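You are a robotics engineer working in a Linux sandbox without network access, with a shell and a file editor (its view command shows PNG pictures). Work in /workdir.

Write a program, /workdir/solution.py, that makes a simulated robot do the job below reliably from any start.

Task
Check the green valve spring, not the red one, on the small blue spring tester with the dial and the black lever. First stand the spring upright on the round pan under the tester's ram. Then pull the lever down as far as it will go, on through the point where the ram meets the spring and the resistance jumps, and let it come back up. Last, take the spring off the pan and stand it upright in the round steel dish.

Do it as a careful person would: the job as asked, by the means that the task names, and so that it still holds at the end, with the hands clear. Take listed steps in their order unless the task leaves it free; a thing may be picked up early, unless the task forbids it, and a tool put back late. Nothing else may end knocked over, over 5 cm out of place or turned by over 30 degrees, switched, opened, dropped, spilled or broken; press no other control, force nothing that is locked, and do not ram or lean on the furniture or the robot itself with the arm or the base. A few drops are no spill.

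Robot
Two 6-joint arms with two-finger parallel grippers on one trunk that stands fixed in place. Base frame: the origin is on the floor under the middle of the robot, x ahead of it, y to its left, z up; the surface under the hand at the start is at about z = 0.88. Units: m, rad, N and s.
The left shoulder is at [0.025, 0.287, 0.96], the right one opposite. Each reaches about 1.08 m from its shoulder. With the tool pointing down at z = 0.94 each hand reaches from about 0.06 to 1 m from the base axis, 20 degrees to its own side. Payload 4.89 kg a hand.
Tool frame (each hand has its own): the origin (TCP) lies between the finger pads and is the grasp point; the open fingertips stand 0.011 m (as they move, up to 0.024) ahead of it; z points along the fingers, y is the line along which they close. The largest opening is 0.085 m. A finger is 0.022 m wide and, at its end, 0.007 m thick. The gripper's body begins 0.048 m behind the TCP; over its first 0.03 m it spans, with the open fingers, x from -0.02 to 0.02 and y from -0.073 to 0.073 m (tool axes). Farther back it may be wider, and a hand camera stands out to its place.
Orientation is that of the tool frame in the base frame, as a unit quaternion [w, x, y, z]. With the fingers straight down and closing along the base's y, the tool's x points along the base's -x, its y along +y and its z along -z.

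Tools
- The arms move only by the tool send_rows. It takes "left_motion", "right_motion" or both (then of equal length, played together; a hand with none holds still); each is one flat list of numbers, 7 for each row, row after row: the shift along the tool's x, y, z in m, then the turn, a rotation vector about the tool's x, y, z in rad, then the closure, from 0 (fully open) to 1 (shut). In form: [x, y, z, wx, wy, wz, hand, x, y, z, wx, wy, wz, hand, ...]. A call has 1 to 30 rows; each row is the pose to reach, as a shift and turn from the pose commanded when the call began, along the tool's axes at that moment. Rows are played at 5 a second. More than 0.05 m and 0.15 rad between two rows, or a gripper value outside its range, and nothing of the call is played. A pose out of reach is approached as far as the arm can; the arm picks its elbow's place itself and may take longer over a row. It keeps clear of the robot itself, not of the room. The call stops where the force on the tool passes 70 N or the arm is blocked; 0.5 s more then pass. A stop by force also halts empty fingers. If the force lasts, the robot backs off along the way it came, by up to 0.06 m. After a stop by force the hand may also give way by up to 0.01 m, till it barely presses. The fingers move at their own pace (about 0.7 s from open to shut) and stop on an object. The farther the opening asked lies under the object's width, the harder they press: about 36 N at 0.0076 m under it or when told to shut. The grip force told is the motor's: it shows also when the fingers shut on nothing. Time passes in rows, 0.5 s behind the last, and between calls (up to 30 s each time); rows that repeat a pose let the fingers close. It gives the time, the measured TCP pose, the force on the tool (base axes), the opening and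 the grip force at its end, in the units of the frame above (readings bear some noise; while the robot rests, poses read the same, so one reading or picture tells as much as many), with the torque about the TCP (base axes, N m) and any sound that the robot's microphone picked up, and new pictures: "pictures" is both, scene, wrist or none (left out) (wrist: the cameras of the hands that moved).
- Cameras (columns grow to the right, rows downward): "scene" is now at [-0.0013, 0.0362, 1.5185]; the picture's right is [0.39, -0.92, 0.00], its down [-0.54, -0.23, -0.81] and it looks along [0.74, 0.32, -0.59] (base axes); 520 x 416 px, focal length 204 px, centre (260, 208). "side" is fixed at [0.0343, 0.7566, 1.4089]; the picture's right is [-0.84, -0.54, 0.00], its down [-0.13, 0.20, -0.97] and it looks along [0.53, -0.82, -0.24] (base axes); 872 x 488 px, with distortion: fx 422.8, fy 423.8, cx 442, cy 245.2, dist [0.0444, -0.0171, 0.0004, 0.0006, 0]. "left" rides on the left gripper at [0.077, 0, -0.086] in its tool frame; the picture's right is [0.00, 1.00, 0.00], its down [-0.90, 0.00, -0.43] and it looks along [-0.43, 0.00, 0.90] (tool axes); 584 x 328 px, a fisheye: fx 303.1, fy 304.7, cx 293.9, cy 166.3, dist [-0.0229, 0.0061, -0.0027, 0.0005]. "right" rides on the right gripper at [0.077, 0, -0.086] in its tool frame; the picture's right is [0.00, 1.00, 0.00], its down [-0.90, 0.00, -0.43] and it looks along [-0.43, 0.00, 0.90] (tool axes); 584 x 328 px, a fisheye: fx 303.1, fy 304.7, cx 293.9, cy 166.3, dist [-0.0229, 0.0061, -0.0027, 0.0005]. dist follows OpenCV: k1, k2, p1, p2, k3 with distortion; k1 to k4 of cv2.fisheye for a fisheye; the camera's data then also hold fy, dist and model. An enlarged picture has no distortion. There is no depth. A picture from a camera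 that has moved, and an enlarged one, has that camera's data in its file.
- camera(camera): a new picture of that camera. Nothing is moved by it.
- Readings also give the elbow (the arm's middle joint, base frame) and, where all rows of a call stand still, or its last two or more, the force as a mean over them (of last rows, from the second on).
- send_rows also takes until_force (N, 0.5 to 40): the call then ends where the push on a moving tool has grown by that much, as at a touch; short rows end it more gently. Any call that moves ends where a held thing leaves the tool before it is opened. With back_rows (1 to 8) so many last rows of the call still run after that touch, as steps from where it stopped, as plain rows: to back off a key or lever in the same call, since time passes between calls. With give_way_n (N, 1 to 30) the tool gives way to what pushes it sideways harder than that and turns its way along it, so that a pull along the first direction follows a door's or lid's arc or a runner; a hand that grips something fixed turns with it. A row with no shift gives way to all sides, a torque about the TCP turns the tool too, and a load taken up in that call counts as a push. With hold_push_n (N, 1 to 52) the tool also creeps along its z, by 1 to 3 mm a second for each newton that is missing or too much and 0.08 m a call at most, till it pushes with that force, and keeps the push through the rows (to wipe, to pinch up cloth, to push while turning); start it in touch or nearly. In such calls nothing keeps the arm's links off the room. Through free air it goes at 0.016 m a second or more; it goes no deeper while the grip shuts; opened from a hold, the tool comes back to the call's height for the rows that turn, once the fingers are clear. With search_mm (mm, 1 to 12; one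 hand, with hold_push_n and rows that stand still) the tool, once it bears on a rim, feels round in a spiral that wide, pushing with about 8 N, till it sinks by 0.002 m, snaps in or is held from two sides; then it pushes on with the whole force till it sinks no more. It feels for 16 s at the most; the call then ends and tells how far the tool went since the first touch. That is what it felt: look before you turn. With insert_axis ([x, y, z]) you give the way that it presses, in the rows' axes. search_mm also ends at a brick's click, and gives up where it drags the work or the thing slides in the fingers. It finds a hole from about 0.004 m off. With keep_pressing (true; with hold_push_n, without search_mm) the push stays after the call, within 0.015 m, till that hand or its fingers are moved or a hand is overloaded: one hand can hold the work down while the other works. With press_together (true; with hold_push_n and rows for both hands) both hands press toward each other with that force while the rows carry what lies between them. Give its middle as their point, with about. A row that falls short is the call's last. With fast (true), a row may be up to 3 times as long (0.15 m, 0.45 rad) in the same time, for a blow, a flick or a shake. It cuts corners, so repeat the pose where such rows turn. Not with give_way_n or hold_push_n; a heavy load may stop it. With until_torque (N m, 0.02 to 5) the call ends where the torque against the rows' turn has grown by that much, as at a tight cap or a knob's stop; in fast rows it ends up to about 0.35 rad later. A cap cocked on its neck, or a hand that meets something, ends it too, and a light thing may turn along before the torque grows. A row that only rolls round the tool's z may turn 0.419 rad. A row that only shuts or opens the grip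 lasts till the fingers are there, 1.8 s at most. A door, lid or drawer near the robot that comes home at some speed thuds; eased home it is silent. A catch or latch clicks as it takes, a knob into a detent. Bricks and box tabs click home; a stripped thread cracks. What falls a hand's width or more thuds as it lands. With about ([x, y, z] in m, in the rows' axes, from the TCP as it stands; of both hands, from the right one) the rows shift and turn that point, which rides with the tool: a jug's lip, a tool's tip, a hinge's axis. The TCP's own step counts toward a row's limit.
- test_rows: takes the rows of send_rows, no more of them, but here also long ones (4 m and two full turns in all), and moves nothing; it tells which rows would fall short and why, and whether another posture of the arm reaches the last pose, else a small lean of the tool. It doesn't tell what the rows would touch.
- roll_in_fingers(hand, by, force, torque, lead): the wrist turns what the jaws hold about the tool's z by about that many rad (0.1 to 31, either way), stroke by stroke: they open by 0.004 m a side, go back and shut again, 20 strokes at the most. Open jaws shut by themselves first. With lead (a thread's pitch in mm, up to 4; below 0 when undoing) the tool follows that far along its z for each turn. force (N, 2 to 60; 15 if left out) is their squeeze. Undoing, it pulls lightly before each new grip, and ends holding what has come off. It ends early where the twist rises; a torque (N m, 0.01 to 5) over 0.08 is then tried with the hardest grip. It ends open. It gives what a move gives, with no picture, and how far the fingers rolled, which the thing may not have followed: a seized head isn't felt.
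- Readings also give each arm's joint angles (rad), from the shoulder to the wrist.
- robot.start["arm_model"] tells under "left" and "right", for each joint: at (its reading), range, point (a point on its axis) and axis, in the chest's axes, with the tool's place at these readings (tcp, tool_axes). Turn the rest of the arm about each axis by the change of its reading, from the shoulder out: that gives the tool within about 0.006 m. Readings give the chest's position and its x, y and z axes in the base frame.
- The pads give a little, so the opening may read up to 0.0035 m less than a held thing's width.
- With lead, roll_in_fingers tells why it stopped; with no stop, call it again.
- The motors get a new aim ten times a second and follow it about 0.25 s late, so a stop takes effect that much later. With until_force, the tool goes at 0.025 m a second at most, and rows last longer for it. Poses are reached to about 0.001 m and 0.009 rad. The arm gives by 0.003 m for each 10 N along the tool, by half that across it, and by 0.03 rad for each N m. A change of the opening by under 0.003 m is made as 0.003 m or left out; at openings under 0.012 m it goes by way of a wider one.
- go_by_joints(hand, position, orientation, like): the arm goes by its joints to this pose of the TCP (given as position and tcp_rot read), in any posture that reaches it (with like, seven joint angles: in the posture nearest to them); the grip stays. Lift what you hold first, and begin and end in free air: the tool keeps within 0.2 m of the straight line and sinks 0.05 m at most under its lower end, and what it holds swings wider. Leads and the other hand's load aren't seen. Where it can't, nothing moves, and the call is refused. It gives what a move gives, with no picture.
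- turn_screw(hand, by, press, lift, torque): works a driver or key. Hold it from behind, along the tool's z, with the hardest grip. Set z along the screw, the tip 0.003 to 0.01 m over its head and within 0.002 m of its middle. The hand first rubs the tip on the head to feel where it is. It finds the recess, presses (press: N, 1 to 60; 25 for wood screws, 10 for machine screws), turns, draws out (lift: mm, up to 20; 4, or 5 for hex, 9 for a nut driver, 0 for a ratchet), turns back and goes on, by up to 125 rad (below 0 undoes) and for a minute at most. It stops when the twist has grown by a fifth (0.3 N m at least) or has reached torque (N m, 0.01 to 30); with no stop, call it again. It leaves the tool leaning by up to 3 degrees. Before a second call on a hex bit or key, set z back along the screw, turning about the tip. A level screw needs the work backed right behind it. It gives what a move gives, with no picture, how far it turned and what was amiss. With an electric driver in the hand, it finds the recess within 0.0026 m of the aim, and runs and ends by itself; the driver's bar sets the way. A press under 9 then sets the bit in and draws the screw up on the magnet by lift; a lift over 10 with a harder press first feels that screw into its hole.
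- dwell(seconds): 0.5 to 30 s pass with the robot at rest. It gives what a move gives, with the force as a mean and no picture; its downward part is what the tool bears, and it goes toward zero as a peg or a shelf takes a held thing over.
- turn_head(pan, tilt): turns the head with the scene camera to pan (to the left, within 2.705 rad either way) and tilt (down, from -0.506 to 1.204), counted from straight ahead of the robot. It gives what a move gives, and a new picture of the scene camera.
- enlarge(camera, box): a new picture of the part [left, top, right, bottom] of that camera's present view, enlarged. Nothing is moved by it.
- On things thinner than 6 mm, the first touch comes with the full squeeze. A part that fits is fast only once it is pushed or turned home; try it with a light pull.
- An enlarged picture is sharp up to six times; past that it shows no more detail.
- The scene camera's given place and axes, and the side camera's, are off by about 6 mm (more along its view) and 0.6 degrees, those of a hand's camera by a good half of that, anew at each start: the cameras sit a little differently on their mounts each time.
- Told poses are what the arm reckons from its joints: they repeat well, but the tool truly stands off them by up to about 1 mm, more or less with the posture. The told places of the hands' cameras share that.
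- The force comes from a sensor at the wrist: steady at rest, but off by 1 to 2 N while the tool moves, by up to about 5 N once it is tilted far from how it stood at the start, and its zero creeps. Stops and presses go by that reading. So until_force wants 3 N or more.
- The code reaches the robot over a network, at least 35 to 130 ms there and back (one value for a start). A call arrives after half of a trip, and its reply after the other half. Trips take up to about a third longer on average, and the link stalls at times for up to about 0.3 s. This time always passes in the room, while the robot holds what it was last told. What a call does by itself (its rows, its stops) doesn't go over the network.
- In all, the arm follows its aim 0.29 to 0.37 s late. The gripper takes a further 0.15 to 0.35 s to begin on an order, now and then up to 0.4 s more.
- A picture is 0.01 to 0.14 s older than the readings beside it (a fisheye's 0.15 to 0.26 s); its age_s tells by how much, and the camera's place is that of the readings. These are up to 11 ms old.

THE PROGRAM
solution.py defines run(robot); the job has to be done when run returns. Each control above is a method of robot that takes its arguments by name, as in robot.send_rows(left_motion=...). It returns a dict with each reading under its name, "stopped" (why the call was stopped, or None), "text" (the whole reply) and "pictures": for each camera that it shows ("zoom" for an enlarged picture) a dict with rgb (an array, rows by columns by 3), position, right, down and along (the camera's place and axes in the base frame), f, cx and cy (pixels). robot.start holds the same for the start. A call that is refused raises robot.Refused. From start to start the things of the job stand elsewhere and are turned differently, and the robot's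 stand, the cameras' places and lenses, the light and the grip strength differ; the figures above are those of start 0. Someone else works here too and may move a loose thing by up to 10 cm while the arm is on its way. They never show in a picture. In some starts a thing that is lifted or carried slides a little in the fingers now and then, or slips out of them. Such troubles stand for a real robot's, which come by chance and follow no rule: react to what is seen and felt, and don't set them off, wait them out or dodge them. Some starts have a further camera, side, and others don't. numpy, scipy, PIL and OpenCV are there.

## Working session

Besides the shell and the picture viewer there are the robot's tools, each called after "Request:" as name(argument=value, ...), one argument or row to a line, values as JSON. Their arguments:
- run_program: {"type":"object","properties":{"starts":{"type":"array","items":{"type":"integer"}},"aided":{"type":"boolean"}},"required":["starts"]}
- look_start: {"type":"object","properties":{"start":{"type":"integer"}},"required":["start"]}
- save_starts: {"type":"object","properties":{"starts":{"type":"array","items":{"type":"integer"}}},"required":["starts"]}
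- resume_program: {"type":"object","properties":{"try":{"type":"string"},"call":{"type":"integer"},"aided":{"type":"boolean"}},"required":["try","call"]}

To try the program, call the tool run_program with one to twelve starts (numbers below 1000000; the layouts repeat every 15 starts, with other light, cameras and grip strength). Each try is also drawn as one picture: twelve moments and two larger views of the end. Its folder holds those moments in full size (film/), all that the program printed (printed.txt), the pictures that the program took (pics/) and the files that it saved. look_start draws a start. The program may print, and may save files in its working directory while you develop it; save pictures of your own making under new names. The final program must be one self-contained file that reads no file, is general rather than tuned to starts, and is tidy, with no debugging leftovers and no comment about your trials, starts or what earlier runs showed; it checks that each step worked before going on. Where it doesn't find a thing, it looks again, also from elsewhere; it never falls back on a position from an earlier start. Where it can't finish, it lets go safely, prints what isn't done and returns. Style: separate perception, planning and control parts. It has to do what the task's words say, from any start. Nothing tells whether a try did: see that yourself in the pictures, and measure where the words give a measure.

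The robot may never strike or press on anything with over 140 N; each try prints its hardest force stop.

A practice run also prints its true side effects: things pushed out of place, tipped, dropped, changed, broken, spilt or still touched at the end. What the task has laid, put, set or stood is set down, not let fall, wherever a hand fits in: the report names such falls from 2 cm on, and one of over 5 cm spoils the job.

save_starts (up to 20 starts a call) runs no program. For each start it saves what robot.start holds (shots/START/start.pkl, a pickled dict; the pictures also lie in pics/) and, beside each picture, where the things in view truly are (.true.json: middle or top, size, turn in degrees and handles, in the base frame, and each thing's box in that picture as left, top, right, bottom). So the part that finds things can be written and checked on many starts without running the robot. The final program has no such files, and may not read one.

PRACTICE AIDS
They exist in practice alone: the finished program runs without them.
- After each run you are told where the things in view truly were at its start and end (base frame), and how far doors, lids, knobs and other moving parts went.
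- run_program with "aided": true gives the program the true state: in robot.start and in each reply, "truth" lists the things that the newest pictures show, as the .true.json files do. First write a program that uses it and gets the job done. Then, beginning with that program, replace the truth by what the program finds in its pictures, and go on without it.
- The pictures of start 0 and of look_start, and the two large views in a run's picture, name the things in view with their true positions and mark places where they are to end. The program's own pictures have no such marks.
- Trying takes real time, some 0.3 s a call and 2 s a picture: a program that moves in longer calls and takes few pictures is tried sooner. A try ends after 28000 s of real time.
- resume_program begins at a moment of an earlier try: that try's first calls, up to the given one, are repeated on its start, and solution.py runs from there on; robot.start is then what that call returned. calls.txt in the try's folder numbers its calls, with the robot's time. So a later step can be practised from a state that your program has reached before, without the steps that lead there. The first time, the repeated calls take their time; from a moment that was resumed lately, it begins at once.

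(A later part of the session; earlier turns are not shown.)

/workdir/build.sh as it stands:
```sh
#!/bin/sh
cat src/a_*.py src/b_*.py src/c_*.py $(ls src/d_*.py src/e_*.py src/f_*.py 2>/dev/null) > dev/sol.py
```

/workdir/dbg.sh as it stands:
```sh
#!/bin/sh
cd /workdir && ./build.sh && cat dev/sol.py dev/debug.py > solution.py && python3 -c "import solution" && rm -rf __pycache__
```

```bash
cd /workdir; cat src/e_control.py
```

```text
# ======================================================================================
# Control
# ======================================================================================

class Setback(Exception):
    """A step went wrong in a way that another attempt may mend."""


class Stuck(Exception):
    """The job cannot be taken any further."""


class Hand:
    """One arm with its gripper; turns poses and paths into calls of the robot."""

    def __init__(self, robot, name, readings):
        self.robot, self.name, self.readings = robot, name, readings
        chest = pose_of(readings["chest position"], np.array(readings["chest axes"]).T)
        self.arm = Arm(readings["arm_model"][name], chest)
        self.closure = 0.0
        self.clasped = FULL_OPENING  # the opening at which the fingers last closed on something

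    def _reading(self, key):
        return np.array(self.readings[f"{self.name}_{key}"], float)

    @property
    def pose(self):
        turned = Rotation.from_quat(np.roll(self._reading("tcp_rot"), -1))
        return pose_of(self._reading("position"), turned.as_matrix())

    @property
    def angles(self):
        return self._reading("joint angles")[JOINTS]

    @property
    def opening(self):
        return float(self._reading("gripper_width"))

    @property
    def force(self):
        return self._reading("ft_force")

    @property
    def torque(self):
        return self._reading("torque")

    def balls(self):
        return Balls(self.arm.balls(self.angles), self.arm.ball_radii)

    def _call(self, tool, **arguments):
        try:
            reply = tool(**arguments)
        except self.robot.Refused as refusal:
            raise Setback(f"a move was refused: {refusal}") from refusal
        self.readings.update(reply)
        return reply["stopped"]

    def step(self, steps, **options):
        """Play poses given in the tool's commanded frame; tells why that stopped, if it did."""
        shifts, spins = difference(np.eye(4), steps)
        rows = np.column_stack([shifts, spins, np.full(len(steps), self.closure)])
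        return self._call(self.robot.send_rows, **{f"{self.name}_motion": rows.ravel().tolist()},
                          **options)

    def play(self, poses, **options):
        for first in range(0, len(poses), 22):
            part = poses[first:first + 22]
            stopped = self.step(inverse(self.pose) @ part, **options)
            if stopped or not is_near(self.pose, part[-1], 0.006, 0.06):
                raise Setback(stopped or "the hand fell short of its pose")

    def move(self, goal, step=0.012, **options):
        """Go straight to a pose."""
        self.play(line(self.pose, goal, step), **options)

    def feel(self, goal, step):
        """Go straight toward a pose till something is touched; tells whether it was."""
        stopped = self.step(inverse(self.pose) @ line(self.pose, goal, step)[:30], until_force=4)
        if stopped and "force" not in stopped:
            raise Setback(stopped)
        return bool(stopped)

    def travel(self, path, gaps):
        """Follow a path of joint angles, slower where the gaps round the arm are small."""
        poses = self.arm.tool(path)
        shifts, spins = difference(np.vstack([self.pose[None], poses[:-1]]), poses)
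        shares = np.maximum(np.linalg.norm(shifts, axis=1) / np.clip(0.6 * gaps, 0.012, 0.036),
                            np.linalg.norm(spins, axis=1) / 0.11)
        rows, filled, crossing = [], 0, False
        for index, angles in enumerate(path):
            if abs(angles[4]) < WRIST_SINGULAR - 0.08:
                if not crossing and index:
                    self.play(np.array(rows + [poses[index - 1]]))
                rows, filled, crossing = [], 0, True
            elif crossing:
                self._by_joints(poses[index], angles)
                crossing = False
            else:
                filled += shares[index]
                if index + 1 == len(path) or filled + shares[index + 1] > 1:
                    rows, filled = rows + [poses[index]], 0
        self.play(np.array(rows))
        if np.abs(self.angles - path[-1]).max() > 0.15:
            raise Setback("the arm did not take the planned posture")

    def _by_joints(self, pose, angles):
        quaternion = np.roll(Rotation.from_matrix(pose[:3, :3]).as_quat(), 1)
        stopped = self._call(self.robot.go_by_joints, hand=self.name, position=pose[:3, 3].tolist(),
                             orientation=quaternion.tolist(), like=np.insert(angles, 2, 0).tolist())
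        if stopped:
            raise Setback(stopped)

    def set_opening(self, opening):
        closure = float(np.clip(1 - opening / FULL_OPENING, 0, 1))
        if closure != self.closure:
            self.closure = closure
            self.step(np.tile(np.eye(4), (3, 1, 1)))

    def clasp(self, width):
        """Shut the fingers; tells whether they hold a thing of about that width."""
        self.set_opening(0)
        self.clasped = self.opening
        return 0.6 * width < self.opening < width + 0.006

    def still_holds(self):
        return self.closure == 1 and self.opening > self.clasped - 0.004


# Places to look from: the target in the tester's frame, heading, pitch and distance.
FRONT_STATION = ((-0.03, 0, 0.25), 0, 22, 0.37)
SURVEY_STATIONS = (FRONT_STATION, ((-0.03, 0, 0.08), -35, 45, 0.38), ((-0.1, 0, 0), 0, 75, 0.44),
                   ((-0.03, 0, 0.08), 35, 45, 0.38))
SEARCH_STATIONS = (*(((x, y, 0), 0, 72, 0.36) for x in (-0.2, 0.0) for y in (0.0, -0.25, 0.25)),
                   *SURVEY_STATIONS)


class Job:
    """Each step looks, plans, acts and checks, and starts over after a setback."""

    def __init__(self, robot):
        readings = dict(robot.start)
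        self.hands = [Hand(robot, name, readings) for name in ("left", "right")]
        self.eyes = Eyes(robot)
        self.world = None
        self.held = None  # the spring's pose in the tool frame while it is held
        self.way = None  # the way that the hand last took to a grip
        self.failed = {hand.name: [] for hand in self.hands}  # postures where a way went wrong
        self.way_out = []  # poses that lead from close quarters back into free air
        self.views = []  # all that the tester and the cameras' mounts are fitted to
        self.sightings = []

    @property
    def hand(self):
        return self.hands[0]

    def planner(self):
        return Planner(self.world, self.hand.arm, self.hand.angles, self.hands[1].balls(), self.held,
                       self.failed[self.hand.name])

    def travel(self, *goals):
        """Take the working arm to the first of the joint goals that it can get to."""
        for goal in goals:
            route = self.planner().travel(goal, self.hand.opening)
            if route:
                return self.hand.travel(*route)
        raise Setback("no free path was found")

    def go_to_station(self, target, *wish):
        self.travel(*self.planner().viewpoints(apply(self.world.tester, [target])[0], *wish))

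    def enter(self, poses):
        """Go warily through close quarters, keeping note of the way back."""
        for pose in poses:
            self.way_out.append(self.hand.pose)
            try:
                self.hand.move(pose, until_force=9)
            except Setback:
                if self.held is None or self.hand.still_holds():
                    flip = self.hand.arm.flip_of(self.hand.angles)
                    self.failed[self.hand.name].append(self.hand.arm.solve(self.way.poses[-1], flip))
                raise

    def go_to_hover(self, way):
        self.way = way
        if self.held is None:
            self.hand.set_opening(way.opening)
        self.travel(way.angles)

    def back_out(self):
        while self.way_out:
            self.hand.move(self.way_out.pop(), step=0.008)

    def attempt(self, step, tries):
        """Repeat a step till it reports success."""
        for _ in range(tries):
            try:
                if step():
                    return
            except Setback as setback:
                print("Setback:", setback)
                self.recover()
        raise Stuck("too many setbacks")

    def recover(self):
        try:
            if self.hand.closure == 1 and (self.held is None or not self.hand.still_holds()):
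                self.let_go()
            self.back_out()
        except Setback as setback:
            print("Setback on the way back:", setback)
        self.way_out.clear()

    # ---- Getting to know the bench ----------------------------------------------------

    def begin(self):
        found = self.eyes.search_tester()
        if found is None:
            raise Stuck("the spring tester was not found")
        tester, closer = found
        self.world, self.views = World(tester), [closer]
        self.take_in([self.eyes.overview(tester)])
        self.hands.sort(key=lambda hand: -np.linalg.norm(hand.arm.points[0] - tester[:3, 3]))
        self.change_hands()
        self.locate_dish()

    def change_hands(self):
        """Park the working arm and go on with the other, whose camera is calibrated first."""
        self.attempt(self.park, 3)
        self.hands.reverse()
        if all(view.camera != self.hand.name for view in self.views):
            self.attempt(self.survey, 3)

    def park(self):
        self.travel(PARKED, PARKED + [0.3, -0.2, 0.2, 0, 0, 0.3])
        return True

    def survey(self):
        self.hand.set_opening(FULL_OPENING)
        closer, wide = [], []
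        for station in SURVEY_STATIONS:
            try:
                self.go_to_station(*station)
            except Setback as setback:
                print("A place to look from was left out:", setback)
                continue
            closer.append(self.eyes.from_hand(self.hand))
            wide += [self.eyes.from_hand(self.hand, wide=True), self.eyes.whole_scene()]
        if len(closer) < 2:
            return False
        mount, pad_quality = fit_hand_mount(closer)
        mounts = {**self.eyes.mounts, self.hand.name: mount}
        for view in closer:
            view.remount(mount)
        reaches = [0.025, 0.018, 0.012, 0.008, 0.005, 0.003, 0.002, 0.0015]
        tester, quality = fit_tester(self.views + closer, self.world.tester, reaches, mounts)
        if min(quality, pad_quality) < 0.45:
            return False
        self.world.tester, self.eyes.mounts = tester, mounts
        self.views += closer
        self.take_in(wide)
        return True

    def take_in(self, views):
        """Add wide views to the picture of the bench."""
        for view in views + [view for view, _ in self.sightings]:
            view.remount(self.eyes.mounts[view.camera])
        for view in sorted(views, key=lambda view: view.camera != "scene"):
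            self.world.update(view, self.held is not None)
        self.sightings += [(view, self.world.clouds()) for view in views]
        self.world.clutter = Clutter(self.world.tester, self.sightings)

    def look(self, wide=False):
        """Update the world from the hand's camera; tells whether the green spring shows."""
        return self.world.update(self.eyes.from_hand(self.hand, wide), self.held is not None)

    def search(self, found):
        """Look from one place after another till found(view) holds."""
        def shows():
            return (found(self.eyes.from_hand(self.hand))
                    or found(self.eyes.from_hand(self.hand, wide=True))
                    or found(self.eyes.overview(self.world.tester)))

        if shows():
            return True
        for station in SEARCH_STATIONS:
            try:
                self.go_to_station(*station)
            except Setback:
                continue
            if shows():
                return True
        return False

    def locate_spring(self):
        self.world.green = None
        if not self.search(self.world.update):
            raise Stuck("the green spring was not found")
        if not is_upright(self.world.green):
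            middle = spring_middle(inverse(self.world.tester) @ self.world.green)
            with suppress(Setback):
                self.go_to_station(middle, 0, 62, 0.28)
                self.look()

    def locate_dish(self):
        def shows_dish(view):
            self.world.update(view, self.held is not None)
            return self.world.dish is not None

        if self.world.dish is None and not self.search(shows_dish):
            raise Stuck("the dish was not found")

    # ---- Moving the spring ------------------------------------------------------------

    def bring_spring(self, goals, arrived):
        """Stand the spring at one of goals(world), till arrived(world) is seen to hold."""
        def step():
            if self.held is not None:
                self.put_down(goals)
            if self.world.green is None:
                self.locate_spring()
            if arrived(self.world):
                return True
            transfer = self.planner().next_transfer(goals(self.world))
            if transfer is None:
                self.change_hands()
                self.world.green = None
            elif self.pick_up(transfer):
                self.put_down(goals if transfer.direct else lambda world: transfer.goals)
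            return False

        self.attempt(step, 16)

    def spring_stays(self):
        """Look again; tells whether the spring is still where it was thought to be."""
        before, view = self.world.green, self.eyes.from_hand(self.hand)
        if not self.world.update(view) and is_in_sight(view, before, self.world.supports()):
            self.world.green = find_spring_by_outline(view, before)
            return self.world.green is not None
        after = self.world.green
        return (np.linalg.norm(spring_middle(after) - spring_middle(before)) < 0.005
                and after[:3, 2] @ before[:3, 2] > 0.98)

    def pick_up(self, transfer):
        """Take the spring, unless it turns out to be elsewhere than planned."""
        planned = self.world.green
        self.go_to_hover(transfer.pick)
        hover, corner, final = transfer.pick.poses
        for legs in ([], [halfway(hover, corner)], [corner, final]):
            correction = spring_middle(self.world.green) - spring_middle(planned)
            self.enter([shifted(pose, correction) for pose in legs])
            if not self.spring_stays():
                self.back_out()
                return False
        held, self.world.green = between_fingers(inverse(self.hand.pose) @ self.world.green), None
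        if not self.hand.clasp(grip_width(held)):
            raise Setback("the fingers did not close on the spring")
        self.held = held
        self.back_out()
        return True

    def grip_stays(self):
        """Look again; tells whether the held spring and the dish are as they were."""
        held, dish = self.held, self.world.dish
        view = self.eyes.from_hand(self.hand)
        if not self.hand.still_holds():
            raise Setback("the spring is no longer in the fingers")
        self.world.update(view, holding=True)
        seen = find_held_spring(view, held)
        self.held = held if seen is None else seen
        return is_near(held, self.held, 0.004, 0.07) and np.linalg.norm(self.world.dish - dish) < 0.005

    def put_down(self, goals):
        """Set the held spring down at one of goals(world) or, failing that, on the bench."""
        self.grip_stays()
        for patience in reversed(range(5)):
            way = self.planner().way_to_unload(goals(self.world))
            if way is None:
                raise Setback("there is no way to set the spring down")
            hover, corner, final = way.poses
            self.go_to_hover(way)
            if patience and not self.grip_stays():
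                continue
            self.enter([halfway(hover, corner)])
            if not patience or self.grip_stays():
                break
            self.back_out()
        self.enter([corner, shifted(final, LIFT * Z)] if corner[2, 3] > final[2, 3] + 0.01 else [corner])
        if not self.hand.feel(shifted(final, -0.012 * Z), step=0.0012):
            raise Setback("the spring met nothing to stand on")
        self.let_go()

    def let_go(self):
        self.held = None
        self.hand.set_opening(self.way.opening)
        self.back_out()

    # ---- The lever --------------------------------------------------------------------

    def test_spring(self):
        """Press the spring on the pan; tells whether it stayed there and the lever is back up."""
        self.bring_spring(pan_goals, is_on_pan)
        way = self.planner().way_to_lever()
        if way is None:
            self.change_hands()
            return False
        self.go_to_hover(way)
        self.enter(way.poses[-1:])
        if not self.hand.clasp(HANDLE_WIDTH):
            raise Setback("the fingers did not close on the lever's handle")
        stroke = LeverStroke(self.hand, self.world.tester, self.world.lever)
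        self.world.green = None
        try:
            stroke.down()
        finally:
            stroke.up()
        self.let_go()
        self.go_to_station(*FRONT_STATION)
        angle = find_lever(self.eyes.from_hand(self.hand), self.world.tester)
        self.world.lever = angle if angle is not None and angle > 5 * DEG else 0.0
        self.locate_spring()
        return self.world.lever == 0 and is_on_pan(self.world)

    # ---- Giving up --------------------------------------------------------------------

    def make_safe(self):
        """Set down what is held, as well as can be, and take the hand away."""
        def unload():
            if self.held is not None:
                self.put_down(lambda world: np.empty((0, 4, 4)))
            return True

        def lower():
            if self.held is not None and self.hand.feel(shifted(self.hand.pose, -0.09 * Z), step=0.003):
                self.way_out.append(shifted(self.hand.pose, 0.08 * Z))
                self.let_go()
            return self.held is None

        for step, tries in ((unload, 2), (lower, 8), (self.park, 2)):
            with suppress(Stuck):
                self.attempt(step, tries)


class LeverStroke:
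    """Takes a gripped lever down to its stop and back along its arc."""

    def __init__(self, hand, tester, angle):
        self.hand, self.tester, self.aim = hand, tester, angle
        self.grip = inverse(tester @ lever_swing(angle)) @ hand.pose
        self.rest_force = hand.force

    def _spoke(self, tool):
        return apply(inverse(self.tester), [tool[:3, 3]])[0] - PIVOT

    @property
    def angle(self):
        return angle_about(-Y, self.grip[:3, 3] - PIVOT, self._spoke(self.hand.pose))

    @property
    def load(self):
        """The force on the hand along the lever, against the pull, and along the pivot."""
        axes = self.tester[:3, :3] @ turn(-Y, self.angle)
        return (self.hand.force - self.rest_force) @ axes @ np.column_stack(
            [LEVER_REST, np.cross(Y, LEVER_REST), Y])

    def turn_to(self, aim):
        aims = np.linspace(self.aim, aim, int(abs(aim - self.aim) / (2 * DEG)) + 2)[1:]
        steps = inverse(lever_swing(self.aim) @ self.grip) @ lever_swing(aims) @ self.grip
        stopped = self.hand.step(np.vstack([steps, steps[-1:], steps[-1:]]))
        self.aim = self.angle if stopped else aim
        if stopped:
            raise Setback(stopped)

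    def down(self):
        """Pull on through the spring's resistance till the lever stands against its stop."""
        while self.angle < LEVER_TRAVEL - 3.5 * DEG:
            if self.load[1] > 52 or self.aim > self.angle + 10 * DEG:
                raise Setback("the lever is blocked short of its stop")
            stride = 8 if self.aim < 36 * DEG else 3 if self.aim < 69 * DEG else 1.5
            self.turn_to(self.aim + stride * DEG)
        at_stop = min(self.load[1] + 13, 60)
        while self.load[1] < at_stop:
            if self.angle > LEVER_TRAVEL + 6 * DEG:
                raise Setback("the lever's stop was not felt")
            self.turn_to(self.aim + 1 * DEG)

    def up(self):
        """Guide the lever back till it is all but home."""
        while self.aim > 1.1 * DEG and self.load[1] > -12:
            self.turn_to(max(self.aim - (20 if self.aim > 25 * DEG else 8) * DEG, 1 * DEG))


def run(robot):
    job = Job(robot)
    steps = [("find the tester and the dish", job.begin),
             ("stand the green spring on the pan", lambda: job.bring_spring(pan_goals, is_on_pan)),
             ("pull the lever and let it come back up", lambda: job.attempt(job.test_spring, 4)),
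             ("stand the spring in the dish", lambda: job.bring_spring(dish_goals, is_in_dish)),
             ("take the hand away", lambda: job.attempt(job.park, 3))]
    for index, (_, step) in enumerate(steps):
        try:
            step()
        except (Stuck, robot.Refused) as reason:
            if job.world is not None and job.world.clutter is not None:
                job.make_safe()
            print(f"Stopped: {reason}. Not done:", "; ".join(name for name, _ in steps[index:]))
            return
    print("Done: the spring was tested and stands in the dish.")
```

```bash
cd /workdir; cat src/d_planning.py
```

```text
# ======================================================================================
# Planning
# ======================================================================================

JOINTS = [0, 1, 3, 4, 5, 6]  # of the seven readings, the six that move
WRIST_SINGULAR = 0.3
HANDLE_WIDTH = 2 * LEVER_HANDLE.radius
HANDLE_OPENING = 0.056
PLAYS = (0.022, 0.01)  # how much wider than the spring the fingers open: as a rule, and if cramped
LEAST_GAP = 0.0035
TRAVEL_GAP = 0.022
LIFT = 0.005
PARKED = np.array([-0.15, -0.15, 0.85, 0.7, 1.57, -0.15])


def swing(axis, a, b, value, sign):
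    """An angle about the axis that turns a till its product with b has the given value."""
    fixed = dot(axis, a) * dot(axis, b)
    cosine, sine = dot(a, b) - fixed, dot(np.cross(a, b), axis)
    with np.errstate(invalid="ignore"):
        return np.arctan2(sine, cosine) + sign * np.arccos((value - fixed) / np.hypot(cosine, sine))


class Arm:
    """Kinematics of an arm with three parallel middle joints, and balls along its links."""

    def __init__(self, model, chest):
        self.zero = np.array(model["at"])[JOINTS]
        self.limits = np.array(model["range"])[JOINTS].T
        self.points = apply(chest, np.array(model["point"])[JOINTS])
        self.axes = unit(np.array(model["axis"])[JOINTS] @ chest[:3, :3].T)
        tool_turn = Rotation.from_matrix(np.array(model["tool_axes"]).T).as_matrix()
        self.tool_zero = chest @ pose_of(model["tcp"], tool_turn)
        base, shoulder, elbow, first, second, flange = self.points
        self.wrist = second + self.axes[4] * ((flange - second) @ self.axes[4])
        self.branch = min(product((1, -1), repeat=2), key=lambda branch: min(
            np.nan_to_num(np.abs(self._solve(self.tool_zero, flip, branch) - self.zero).sum(), nan=99)
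            for flip in (1, -1)))
        inward = self.axes[1] * ((shoulder - elbow) @ self.axes[1])
        rods = [(0, base, base - 0.1 * Z, 0.075), (1, shoulder, elbow + inward, 0.062),
                (2, elbow + inward, elbow, 0.062), (2, elbow, first, 0.05),
                (3, first - 0.03 * unit(second - first), second, 0.048),
                (4, second - 0.03 * unit(self.wrist - second), self.wrist, 0.048),
                (4, self.wrist - 0.03 * unit(flange - self.wrist), (self.wrist + flange) / 2, 0.046)]
        balls = [(link, centre, radius) for link, start, end, radius in rods for centre
                 in np.linspace(start, end, int(np.linalg.norm(end - start) / 0.04) + 2)]
        balls += [(5, centre, radius) for centre, radius
                  in zip(apply(self.tool_zero, HAND_BALLS.centres), HAND_BALLS.radii)]
        self.ball_links, self.ball_centres, self.ball_radii = map(np.array, zip(*balls))

    def _links(self, angles):
        links = [np.eye(4)]
        for point, axis, angle in zip(self.points, self.axes, np.moveaxis(angles - self.zero, -1, 0)):
            axes = turn(axis, angle)
            links.append(links[-1] @ pose_of(point - axes @ point, axes))
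        return np.stack(links[1:], -3)

    def tool(self, angles):
        return self._links(angles)[..., 5, :, :] @ self.tool_zero

    def balls(self, angles):
        links = self._links(angles)[..., self.ball_links, :, :]
        return rotate(links[..., :3, :3], self.ball_centres) + links[..., :3, 3]

    def _solve(self, poses, flip, branch):
        p, w = self.points, self.axes
        moved = poses @ inverse(self.tool_zero)
        wrist = apply(moved, [self.wrist])[..., 0, :] - p[0]
        first = swing(w[0], w[1], wrist, w[1] @ (self.wrist - p[0]), branch[0])
        rest = turn(w[0], -first) @ moved[..., :3, :3]
        fifth = swing(w[4], w[5], w[1], (rest @ w[5]) @ w[1], flip)
        middle = angle_about(w[1], turn(w[4], fifth) @ w[5], rest @ w[5])
        sixth = angle_about(w[5], w[4], turn(w[4], -fifth) @ turn(w[1], -middle) @ rest @ w[4])
        reach = (p[0] - p[1] + rotate(turn(w[0], -first), wrist)
                 - turn(w[1], middle) @ (self.wrist - p[3]))
        upper, lower = p[2] - p[1], p[3] - p[2]
        third = swing(w[2], lower, upper, (dot(reach, reach) - upper @ upper - lower @ lower) / 2,
                      branch[1])
        second = angle_about(w[1], upper + turn(w[2], third) @ lower, reach)
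        fourth = (middle - second - third * (w[1] @ w[2])) * (w[1] @ w[3])
        angles = self.zero + np.stack([first, second, third, fourth, fifth, sixth], -1)
        return self.limits.mean(0) + wrap(angles - self.limits.mean(0))

    def solve(self, poses, flip):
        """Joint angles for tool poses, with the wrist flipped either way; NaN out of reach."""
        return self._solve(poses, flip, self.branch)

    def flip_of(self, angles):
        return min((1, -1), key=lambda flip: np.nan_to_num(
            effort(angles, self.solve(self.tool(angles), flip)), nan=99))

    def slack(self, angles):
        """How far (rad) the arm is from a joint's stop, a straight elbow or a straight wrist."""
        room = np.minimum(angles - self.limits[0], self.limits[1] - angles).min(-1) - 0.1
        room = np.minimum(room, np.minimum(angles[..., 2], np.abs(angles[..., 4])) - WRIST_SINGULAR)
        return np.nan_to_num(room, nan=-1)

    def follows(self, angles):
        """The least slack along paths of joint angles; below zero where a path jumps."""
        smooth = np.abs(np.diff(angles, axis=-2)).max((-1, -2)) < 0.6
        return np.where(smooth, self.slack(angles).min(-1), -1)


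def joint_line(start, end):
    return np.linspace(start, end, int(effort(start, end) / 0.025) + 2)[1:]


def effort(start, end):
    return np.abs(end - start) @ [1, 1, 1, 0.5, 0.5, 0.3]


def grip_on_spring(pitch, height, setback, roll=0):
    """The tool's pose in the spring's frame."""
    axes = tool_axes(0, pitch * DEG) @ turn(Z, roll * DEG)
    return pose_of(height * Z - setback * axes[:, 2], axes)


def grip_width(held):
    return SPRING_LENGTH if is_held_by_ends(held) else 2 * COIL_RADIUS


def lying_at(spot, headings=np.arange(12) * 30 * DEG):
    """Poses of a spring that lies on a spot of the bench."""
    axes = turn(Z, headings) @ turn(Y, np.pi / 2)
    return pose_of(spot + SPRING_RADIUS * Z - axes[:, :, 2] * SPRING_LENGTH / 2, axes)


STANDING_GRIPS = [grip_on_spring(*values) for values in (
    (23, 0.023, 0.008), (20, 0.028, 0.008), (27, 0.022, 0.01),
    (35, 0.028, 0.006), (50, 0.028, 0.006), (65, 0.028, 0.006), (90, 0.028, 0.006))]
RIGHTING_GRIPS = [grip_on_spring(pitch, 0.025, 0.0145, roll)
                  for pitch, roll in ((21, 0), (27, 0), (35, 0), (45, 0), (48, 180), (60, 180))]
TOPPLING_GRIPS = [UPSIDE_DOWN @ grip for grip in RIGHTING_GRIPS]
SHIFTING_GRIPS = ([grip_on_spring(0, SPRING_LENGTH / 2, 0.0135, roll) for roll in (0, 90, 180, 270)]
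                  + RIGHTING_GRIPS[::2] + TOPPLING_GRIPS[::2]
                  + [grip_on_spring(0, SPRING_LENGTH / 2, 0.019, roll) @ pose_of(aside * X)
                     for roll, aside in product((90, 270), (-0.011, 0.011))])
# Ways out of a grip: lift first, then back along the tool, back on the level, and up.
APPROACHES = ((LIFT, 0.08, 0, 0.03), (LIFT, 0, 0.12, 0), (0.055, 0.06, 0, 0), (0.065, 0.025, 0, 0))
ROUND_ABOUT = pose_of(axes=turn(Z, np.arange(36) * 10 * DEG))


@dataclass
class Way:
    """Straight legs from a hover pose in free air, by a corner, to a pose at work."""
    poses: np.ndarray
    angles: np.ndarray  # at the hover pose
    opening: float
    worth: float


@dataclass
class Transfer:
    """How to take the spring, and the spring poses that it then goes to."""
    pick: Way
    goals: np.ndarray
    worth: float
    direct: bool = False


class Planner:
    """Finds poses and paths for one arm that keep clear of the world and of the robot."""

    def __init__(self, world, arm, angles, other_arm, held=None, failed=()):
        self.world, self.arm, self.angles, self.held, self.failed = world, arm, angles, held, failed
        self.fixed = world.obstacles()
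        self.robot = [other_arm, *TRUNK]
        self.lever = [Group(world.tester @ lever_swing(world.lever), TESTER_LEVER)]
        self.spring = [] if world.green is None else [Group(world.green, [SPRING])]

    # ---- Gaps -------------------------------------------------------------------------

    def hand_gap(self, poses, opening, solids):
        return nearest(solids, apply(poses, hand_points(round(opening, 3)))).min(-1)

    def load_gap(self, poses, held):
        points = apply(poses @ held, SPRING.skin(0.012))
        return nearest(self.fixed + self.lever, points).min(-1)

    def arm_gap(self, angles):
        arm, links = self.arm, self.arm.ball_links
        centres, radii = arm.balls(angles), arm.ball_radii
        beyond_elbow = (links >= 2) & (links < 5)
        room = nearest(self.fixed + self.lever + self.spring, centres[..., beyond_elbow, :])
        gaps = [room - radii[beyond_elbow],
                nearest(self.robot, centres[..., links >= 2, :]) - radii[links >= 2] - 0.03]
        for inner, outer, spare in ((links <= 2, links == 5, 0.018), (links <= 1, links >= 3, 0.033)):
            spans = np.linalg.norm(centres[..., inner, None, :] - centres[..., None, outer, :], axis=-1)
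            gaps.append((spans - radii[inner, None] - radii[outer]).min(-1) - spare)
        return np.concatenate(gaps, -1).min(-1)

    def travel_gap(self, angles, opening):
        poses = self.arm.tool(angles)
        gap = np.minimum(self.arm_gap(angles),
                         self.hand_gap(poses, opening, self.fixed + self.lever + self.spring))
        return gap if self.held is None else np.minimum(gap, self.load_gap(poses, self.held) + 0.005)

    # ---- Travel through free air ------------------------------------------------------

    def _leave(self, angles, offset):
        """Joint angles along a straight shift of the tool, or None."""
        start = self.arm.tool(angles)
        poses = line(start, shifted(start, offset), 0.012)
        path = np.vstack([angles, self.arm.solve(poses, self.arm.flip_of(angles))])
        return path if self.arm.follows(path) > -0.08 else None

    def _detours(self, goal):
        back = -self.world.tester[:3, 0]
        offsets = [rise * Z + retreat * back for rise, retreat in
                   ((0, 0), (0.04, 0), (0, 0.06), (0.08, 0.04), (0.15, 0), (0.15, 0.1), (0.25, 0.1))]
        outs = [self._leave(self.angles, offset) for offset in offsets]
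        ins = [self._leave(goal, offset) for offset in offsets]
        pairs = sorted(product(range(len(offsets)), repeat=2), key=sum)
        pairs = [(outs[i], ins[j][::-1]) for i, j in pairs if outs[i] is not None and ins[j] is not None]
        yield joint_line(self.angles, goal)
        for out, back_in in pairs:
            yield np.vstack([out, joint_line(out[-1], back_in[0]), back_in])
        chance = np.random.default_rng(0)
        for _ in range(150 if pairs else 0):
            out, back_in = pairs[chance.integers(len(pairs))]
            via = (out[-1] + back_in[0]) / 2 + chance.normal(0, [0.3, 0.3, 0.4, 0.8, 0.8, 0.8])
            via = np.clip(via, self.arm.limits[0] + 0.3, self.arm.limits[1] - 0.3)
            if abs(via[4]) > WRIST_SINGULAR:
                yield np.vstack([out, joint_line(out[-1], via), joint_line(via, back_in[0]), back_in])

    def travel(self, goal, opening):
        """A path of joint angles to the goal and the gap at each of its steps, or None."""
        ends = np.array([self.angles, goal])
        end_gaps, end_places = self.travel_gap(ends, opening), self.arm.tool(ends)[:, :3, 3]
        for path in self._detours(goal):
            spans = np.linalg.norm(self.arm.tool(path)[:, None, :3, 3] - end_places, axis=-1)
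            needed = np.minimum((end_gaps - 0.002 + 0.05 * spans).min(1), TRAVEL_GAP)
            needed[np.abs(path[:, 4]) < WRIST_SINGULAR] = 0.03
            if np.all(self.travel_gap(path[::8], opening) > needed[::8]):
                gaps = self.travel_gap(path, opening)
                if np.all(gaps > needed):
                    return path, gaps
        return None

    def viewpoints(self, target, heading, pitch, distance):
        """Joint angles from which the hand's camera sees a target, nearest to the wish first."""
        changes = lattice(np.arange(-60, 61, 12), [-12, 0, 12, 24], [-0.06, 0, 0.06])
        wishes = changes + [heading, pitch, distance]
        axes = self.world.tester[:3, :3] @ tool_axes(wishes[:, 0] * DEG, (wishes[:, 1] - 22) * DEG)
        eyes = target - wishes[:, 2:] * rotate(axes, turn(Y, -22 * DEG) @ Z)
        poses = pose_of(eyes - axes @ HAND_CAMERA[:3, 3], axes)
        found = []
        for flip in (1, -1):
            angles = self.arm.solve(poses, flip)
            usable = self.arm.slack(angles) > 0.05
            angles, miss = angles[usable], np.abs(changes[usable]) @ [1 / 12, 1 / 8, 10]
            clear = self.travel_gap(angles, FULL_OPENING) > 0.04 if usable.any() else usable[:0]
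            costs = miss + 0.3 * effort(self.angles, angles) + 3 * (angles[:, 4] > 0)
            found += zip(costs[clear], angles[clear])
        return [angles for _, angles in sorted(found, key=lambda pair: pair[0])[:4]]

    # ---- Taking and setting down the spring -------------------------------------------

    def stances(self, springs, grip, play):
        """The tool poses with that grip on any of the springs: poses, flips and gaps."""
        finals = (springs[:, None] @ ROUND_ABOUT @ grip).reshape(-1, 4, 4)
        finals = finals[(np.abs(finals[:, 2, 1]) < 0.1) & (finals[:, 2, 2] < -0.1)]
        slack = np.stack([self.arm.slack(self.arm.solve(finals, flip)) for flip in (1, -1)], -1)
        gaps = np.where(slack.max(-1) > 0, np.inf, 0)
        width = grip_width(inverse(grip))
        for opening, solid in product((width + play, width), self.fixed + self.lever):
            left = gaps > LEAST_GAP
            gaps[left] = np.minimum(gaps[left], self.hand_gap(finals[left], opening, [solid]))
        rows, sides = np.nonzero((slack > 0) & (gaps > LEAST_GAP)[:, None])
        return finals[rows], 1 - 2 * sides, gaps[rows]

    def way_to(self, stances, opening, start, held=None):
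        """The best way to any of the stances, to take the spring or to set it down."""
        finals, flips, gaps = (np.repeat(values, len(APPROACHES), axis=0) for values in stances)
        lift, back, level_back, rise = np.tile(APPROACHES, (len(stances[0]), 1)).T[..., None]
        corners = lift * Z
        hovers = corners + rise * Z - finals[:, :3, 2] * (back + level_back * (X + Y))
        shifts = np.concatenate([np.linspace(hovers, corners, 8, axis=1),
                                 corners[:, None] * [[0.7], [0.4], [0]]], 1)
        poses = shifted(finals[:, None], shifts)
        angles = self.arm.solve(poses, flips[:, None])
        slack = self.arm.follows(angles)
        bonus = (0.01 * np.minimum(slack, 0.3) - 0.001 * effort(start, angles[:, 0])
                 - 0.004 * (angles[:, 0, 4] * start[4] < 0) - 0.001 * (lift[:, 0] > 0.06)
                 - 0.01 * sum(np.abs(angles[:, -1] - failed).max(-1) < 0.2 for failed in self.failed))

        def worth(rows):
            return np.minimum(gaps[rows], 0.012) + 0.1 * np.minimum(gaps[rows], 0.03) + bonus[rows]

        def best(rows, count):
            rows = rows[gaps[rows] > LEAST_GAP]
            return rows[np.argsort(-worth(rows))[:count]]

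        rows = best(np.flatnonzero((slack > 0) & (np.linalg.norm(hovers, axis=1) > 0.075)), 300)
        gaps[rows] = np.minimum(gaps[rows], self.arm_gap(angles[rows][:, ::5]).min(-1) - 0.008)
        if held is not None:
            rows = best(rows, 150)
            gaps[rows] = np.minimum(gaps[rows], 2 * self.load_gap(poses[rows, :8], held).min(-1))
        rows = best(rows, 32)
        hand_gaps = self.hand_gap(poses[rows], opening, self.fixed + self.lever)
        gaps[rows] = np.minimum(gaps[rows], hand_gaps.min(-1)) * (hand_gaps[:, 0] > 0.015)
        return next((Way(poses[row, [0, 7, -1]], angles[row, 0], opening, worth(row))
                     for row in best(rows, 1)), None)

    def way_to_unload(self, goals):
        """The way to set the held spring down at a goal or, failing that, on the bench."""
        spots = self.free_spots(self.arm.tool(self.angles)[:3, 3])
        choices = [goals, *(pose_of(spot)[None] for spot in spots), *map(lying_at, spots)]
        ways = (self.way_to(self.stances(places, inverse(self.held), play),
                            grip_width(self.held) + play, self.angles, self.held)
                for places, play in product(choices, PLAYS))
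        return next(filter(None, ways), None)

    def transfer(self, spring, goals, grips, plays=PLAYS):
        """The best way to take the spring that also lets it be set down at a goal, or None."""
        options = []
        for play, grip in product(plays, grips):
            if len(options) >= (3 if play == plays[0] else 1):
                break
            held = inverse(grip)
            picks = self.stances(spring[None], grip, play)
            puts = self.stances(goals if len(picks[0]) else goals[:0], grip, plays[0])
            pick = len(puts[0]) and self.way_to(picks, grip_width(held) + play, self.angles)
            put = pick and self.way_to(puts, grip_width(held) + plays[0], pick.angles, held)
            if put:
                options.append(Transfer(pick, goals, pick.worth + put.worth))
        return max(options, key=lambda option: option.worth, default=None)

    def free_spots(self, near):
        """Places on the bench with room all round, best first."""
        spots = apply(self.world.tester, lattice(np.arange(-0.3, -0.1, 0.02),
                                                 np.arange(-0.3, 0.3, 0.02), [0]))
        others = [solid for solid in self.fixed if not isinstance(solid, Box)]
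        room = np.minimum(nearest(others, spots + 0.02 * Z), 0.11)
        worth = (room + np.minimum(self.world.clutter.elbow_room(spots), 0.08)
                 - 0.1 * np.linalg.norm(spots - near, axis=1))
        worth[(room < 0.045) | (self.world.clutter.elbow_room(spots) < 0.04)] = -np.inf
        chosen = []
        while worth.max() > -np.inf and len(chosen) < 4:
            chosen.append(spots[worth.argmax()])
            worth[np.linalg.norm(spots - chosen[-1], axis=1) < 0.06] = -np.inf
        return chosen

    def next_transfer(self, goals):
        """The move that brings the spring to a goal, or else nearer to it by way of the bench."""
        spring = self.world.green
        standing, lying = is_upright(spring), abs(spring[2, 2]) < 0.5
        grips = STANDING_GRIPS if standing else RIGHTING_GRIPS if lying else []
        direct = self.transfer(spring, goals, grips, PLAYS[:1])
        if direct:
            return replace(direct, direct=True)
        stands = pose_of(np.reshape(self.free_spots(spring[:3, 3]), (-1, 3)))
        for stand in stands:
            step = self.transfer(spring, stand[None], grips)
            if step and self.transfer(stand, goals, STANDING_GRIPS[::2], PLAYS[:1]):
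                return step
        for stand in () if standing else stands:
            lies = [lie for lie in lying_at(stand[:3, 3])[::2]
                    if self.transfer(lie, stand[None], RIGHTING_GRIPS[2:3], PLAYS[:1])]
            step = lies and self.transfer(spring, np.array(lies),
                                          SHIFTING_GRIPS if lying else TOPPLING_GRIPS)
            if step:
                return step
        return None

    # ---- The lever --------------------------------------------------------------------

    def way_to_lever(self):
        """A grip on the handle that the arm can keep all through the lever's travel, or None."""
        handle = pose_of(PIVOT + 0.176 * LEVER_REST,
                         np.column_stack([np.cross(np.cross(-Y, LEVER_REST), -LEVER_REST),
                                          np.cross(-Y, LEVER_REST), -LEVER_REST]))
        sweep = self.world.tester @ lever_swing(np.linspace(0, LEVER_TRAVEL + 4 * DEG, 12))
        options = []
        for roll, lean, side, flip in product(np.arange(-90, 91, 30), (-65, -50, -35, -20, 20, 35, 50, 65),
                                              (0, np.pi), (1, -1)):
            grip = handle @ pose_of(axes=turn(Z, roll * DEG) @ turn(Y, lean * DEG) @ turn(Z, side))
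            grip = grip @ pose_of(-0.002 * Z)
            final = self.world.tester @ lever_swing(self.world.lever) @ grip
            approach = final @ pose_of(np.linspace(-0.08, 0, 5)[:, None] * Z)
            angles = [self.arm.solve(poses, flip) for poses in (approach, sweep @ grip)]
            slack = min(self.arm.follows(path) for path in angles)
            if slack < 0 or self.hand_gap(approach, HANDLE_OPENING, self.lever).min() < LEAST_GAP:
                continue
            gap = min(self.hand_gap(np.vstack([approach, sweep @ grip]), HANDLE_OPENING,
                                    self.fixed + self.spring).min(),
                      self.arm_gap(np.vstack(angles)).min())
            if gap > 0.01:
                worth = (min(gap, 0.03) + 0.05 * min(slack, 0.3) - 0.00015 * abs(roll)
                         - 0.0001 * abs(abs(lean) - 50) - 0.001 * effort(self.angles, angles[0][0]))
                worth -= 0.01 * sum(np.abs(angles[0][-1] - failed).max() < 0.2 for failed in self.failed)
                options.append(Way(approach[::2], angles[0][0], HANDLE_OPENING, worth))
        return max(options, key=lambda way: way.worth, default=None)


def pan_goals(world):
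    return (world.tester @ pose_of(PAN_SEAT.end))[None]


def is_on_pan(world):
    foot = apply(inverse(world.tester), [world.green[:3, 3]])[0]
    return is_upright(world.green) and np.linalg.norm(foot - PAN_SEAT.end) < 0.009


def is_in_dish(world):
    offset = world.green[:2, 3] - world.dish[:2]
    return is_upright(world.green) and np.linalg.norm(offset) < DISH_FLOOR_RADIUS - SPRING_RADIUS


def dish_goals(world):
    offsets = np.vstack([0 * X, 0.012 * turn(Z, np.arange(6) * 60 * DEG)[:, :, 0]])
    return pose_of(world.dish + DISH_FLOOR * Z + offsets)
```

```bash
cd /workdir; cat src/c_world.py src/c_zeyes.py; cat dev/debug.py
```

```text
@dataclass
class World:
    """What is known of the bench. A thing that has not been found is None."""
    tester: np.ndarray
    clutter: Clutter = None
    dish: np.ndarray = None
    green: np.ndarray = None
    reds: tuple = ()  # every place where a red spring was seen
    lever: float = 0.0

    def supports(self):
        """The things that a spring can stand on or be hidden by."""
        dish = [] if self.dish is None else [Group(pose_of(self.dish), DISH)]
        return [Group(self.tester, TESTER_BODY + (PAN_SEAT,))] + dish

    def obstacles(self):
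        """All but the lever and the green spring, which the hand has to close in on."""
        bench = Box((-2, -2, 0), (2, 2, self.tester[2, 3]))
        return self.supports() + [Group(red, [SPRING]) for red in self.reds] + [bench, self.clutter]

    def clouds(self):
        """Convex clouds of points that cover the known things."""
        placed = [(self.tester, TESTER_BODY), (self.tester @ lever_swing(self.lever), TESTER_LEVER),
                  *((spring, [SPRING]) for spring in (self.green, *self.reds)),
                  (None if self.dish is None else pose_of(self.dish), DISH)]
        return [apply(pose, solid.skin(0.02))
                for pose, solids in placed if pose is not None for solid in solids]

    def update(self, view, holding=False):
        """Take in what a view shows of the loose things; tells whether the green one shows."""
        dish = find_dish(view, self.tester, self.dish)
        self.dish = self.dish if dish is None else dish
        red, quality = find_spring(view, RED, self.tester, self.supports())
        if red is not None:
            others = [old for old in self.reds
                      if np.linalg.norm(spring_middle(old) - spring_middle(red)) > 0.035]
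            if quality > 0.6 or len(others) == len(self.reds):
                self.reds = (*others, red)
        green = None if holding else find_spring(view, GREEN, self.tester, self.supports())[0]
        self.green = self.green if green is None else green
        return green is not None


class Eyes:
    """Takes pictures and keeps the corrections of the cameras' mounts."""

    def __init__(self, robot):
        self.robot = robot
        self.mounts = {name: np.zeros(6) for name in ("scene", "left", "right")}
        self.head = View(robot.start["pictures"]["scene"], "scene")

    def _view(self, camera, box, *hand):
        if box is None:
            picture = self.robot.camera(camera=camera)["pictures"][camera]
        else:
            box = [int(edge) for edge in box]
            picture = self.robot.enlarge(camera=camera, box=box)["pictures"]["zoom"]
        return View(picture, camera, self.mounts[camera], *hand)

    def from_hand(self, hand, wide=False):
        """The hand camera's whole picture, or its middle square enlarged."""
        height, width = self.robot.start["pictures"][hand.name]["rgb"].shape[:2]
        box = None if wide else [(width - height) / 2, 0, (width + height) / 2, height]
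        return self._view(hand.name, box, hand.pose, hand.opening)

    def turn_head(self, pan, tilt):
        reply = self.robot.turn_head(pan=float(pan), tilt=float(np.clip(tilt, 0, 1.2)))
        self.head = View(reply["pictures"]["scene"], "scene")
        return self.head

    def face(self, point):
        x, y, z = point - self.head.eye
        self.turn_head(np.arctan2(y, x), np.arctan2(-z, np.hypot(x, y)))

    def from_head(self, points):
        """The head camera's picture, enlarged to where the points show."""
        pixels = np.clip(self.head.project(points), 0, self.head.size)
        return self._view("scene", [*pixels.min(0), *pixels.max(0)])

    def whole_scene(self):
        return self._view("scene", None)

    def overview(self, tester):
        return self.from_head(apply(tester, lattice([-0.38, 0.12], [-0.48, 0.48], [0, 0.15])))

    def search_tester(self):
        """The tester's pose to a centimetre or two, from the head camera, or None."""
        start_pan = np.arctan2(self.head.pose[1, 2], self.head.pose[0, 2])
        for turn_by, tilt in [(None, None), *product((0, 0.6, -0.6, 1.2, -1.2), (0.6, 0.35))]:
            view = self.head if turn_by is None else self.turn_head(start_pan + turn_by, tilt)
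            guess = spot_tester(view)
            if guess is None:
                continue
            self.face(apply(guess, [(-0.1, 0, 0.05)])[0])
            closer = self.from_head(apply(guess, lattice([-0.16, 0.16], [-0.2, 0.2], [0, 0.33])))
            tester, quality = fit_tester([closer], guess, [0.03, 0.02, 0.012, 0.008, 0.005])
            if quality > 0.5:
                return tester, closer
        return None




# ---- dev-only tracing ----
import pickle as _pk, time as _time, traceback as _tb
np.set_printoptions(precision=4, suppress=True, linewidth=170)
_S = dict(views=[], truth={}, job=None, n=0)
def _log(*a):
    j = _S['job']; print('[%3d %5.1f]' % (_S['n'], j.hand.readings['clock'] if j else 0), *a)
def _wrap(cls, name, after=None, before=None):
    f = getattr(cls, name)
    def g(self, *a, **k):
        if before: before(self, *a, **k)
        t = _time.process_time(); r = f(self, *a, **k)
        if after: after(self, r, _time.process_time() - t, *a, **k)
        return r
    setattr(cls, name, g)
class _Robot:
    def __init__(s, r): s._r = r; s.start = r.start; s.Refused = r.Refused
    def __getattr__(s, n):
        f = getattr(s._r, n)
        def g(**k):
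            _S['n'] += 1; rep = f(**k)
            if rep.get('pictures'): _S['last_truth'] = rep.get('truth')
            if rep.get('stopped'): _log('STOP', rep['stopped'][:90])
            return rep
        return g
def _view_after(self, v, t, camera, box, *hand):
    v.n = _S['n']; v.truth = _S.get('last_truth') or []; j = _S['job']
    _S['views'].append(dict(n=v.n, camera=camera, wide=box is None, rgb=cv2.imencode('.png', v.rgb)[1], told=v.told, focal=v.focal, centre=v.centre, fisheye=v.fisheye, truth=v.truth, tool=j.hand.pose, opening=j.hand.opening, held=j.held, mount=self.mounts[camera].copy(), tester=j.world and j.world.tester, dish=j.world and j.world.dish))
_wrap(Eyes, '_view', _view_after)
def _err(v, name, p, key):
    c = [(p - np.array(t[key])) * 1e3 for t in getattr(v, 'truth', []) if t['name'] == name]
    return min(c, key=np.linalg.norm).round(1) if c else p.round(3)
_upd = World.update
def _update(self, v, holding=False):
    d, r = self.dish, self.reds; ok = _upd(self, v, holding)
    _log(' see#%d' % getattr(v, 'n', -1), v.camera, 'G', (_err(v, 'valve spring', apply(self.green, [.017 * Z])[0], 'centre'), round(float(self.green[2, 2]))) if ok else '-',
         'R', _err(v, 'valve spring', apply(self.reds[-1], [.017 * Z])[0], 'centre') if self.reds is not r else '-', 'D', _err(v, 'parts dish', self.dish + .014 * Z, 'top') if self.dish is not d else '-')
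    return ok
World.update = _update
def _way(w): 
    if w is None: return None
    f = w.poses[-1]; return 'at %s z %s y %s open %.0f worth %.1f q5 %.1f' % (f[:3, 3].round(3), f[:3, 2].round(2), f[:3, 1].round(2), w.opening * 1e3, w.worth * 1e3, w.angles[4])
_wrap(Planner, 'next_transfer', lambda s, r, t, *a: _log('transfer %.1fs' % t, r and (_way(r.pick), r.direct)))
_wrap(Planner, 'way_to_unload', lambda s, r, t, *a: _log('unload %.1fs' % t, _way(r)))
_wrap(Planner, 'way_to_lever', lambda s, r, t, *a: _log('lever %.1fs' % t, _way(r)))
_wrap(Planner, 'travel', lambda s, r, t, goal, *a: _log('travel %.1fs' % t, goal.round(2), r and (len(r[0]), round(float(r[1].min()), 3))))
def _survey(s, r, t):
    tr = [x for v in s.views for x in getattr(v, 'truth', []) if x['name'] == 'spring tester pan']; T = s.world.tester
    _log('survey', r, s.hand.name, 'tester', ((T[:3, 3] - [*tr[0]['top'][:2], .88]) * 1e3).round(1) if tr else T[:3, 3], 'yaw %.2f' % (np.arctan2(T[1, 0], T[0, 0]) / DEG), 'mount', s.eyes.mounts[s.hand.name])
_wrap(Job, 'survey', _survey)
def _held(s): 
    h = s.held; tr = [(apply(inverse(s.hand.pose), [t['centre']])[0] * 1e3).round(1) for t in _S.get('last_truth') or [] if t['name'] == 'valve spring']
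    return 'c %s pitch %.1f' % ((apply(h, [.017 * Z])[0] * 1e3).round(1), np.arctan2(-h[2, 2], h[0, 2]) / DEG) + ' true %s' % tr[:1]
_wrap(Job, 'grip_stays', lambda s, r, t: _log('grip', r, _held(s), 'w', s.hand.opening))
_wrap(Hand, 'feel', lambda s, r, t, goal, **k: _log('feel', r, 'left %.1f' % ((s.pose[2, 3] - goal[2, 3]) * 1e3), 'F', s.force, 'T', s.torque))
_wrap(Hand, 'clasp', lambda s, r, t, w: _log('clasp', r, s.opening, s._reading('finger_force'), 'F', s.force))
_wrap(LeverStroke, 'turn_to', lambda s, r, t, *a: _log('  aim %.1f is %.1f' % (s.aim / DEG, s.angle / DEG), s.load.round(1), 'T', s.hand.torque, s.hand.opening))
_fl = find_lever
def find_lever(*a):
    r = _fl(*a); _log('lever at', r and round(r / DEG, 1)); return r
_fm = fit_hand_mount
def fit_hand_mount(*a):
    r = _fm(*a); _log('pads', r[0][:3] * 1e3, round(r[1], 2)); return r
_fo = find_spring_by_outline
def find_spring_by_outline(*a):
    r = _fo(*a); _log('by outline', r is not None); return r
_fh = find_held_spring
def find_held_spring(*a):
    r = _fh(*a)
    if r is None: _log('HELD NOT SEEN')
    return r
_mv = Hand.play
def _move(s, poses, *a, **k):
    goal = poses[-1] if len(poses) else None
    try: _mv(s, poses, *a, **k)
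    except Setback: _log('move miss', difference(s.pose, goal), s.force, s.angles, ''); raise
Hand.play = _move
_init = Job.__init__
def _job(self, robot): _init(self, robot); _S['job'] = self
Job.__init__ = _job
_run = run
def run(robot):
    try: _run(_Robot(robot))
    except Exception: _tb.print_exc(file=__import__('sys').stdout)
    finally:
        _pk.dump(_S['views'], open('views.pkl', 'wb')); _log('END'); print(' ' * 1500)
```

```bash
cd /workdir; ./dbg.sh; echo ok
```

```text
ok
```

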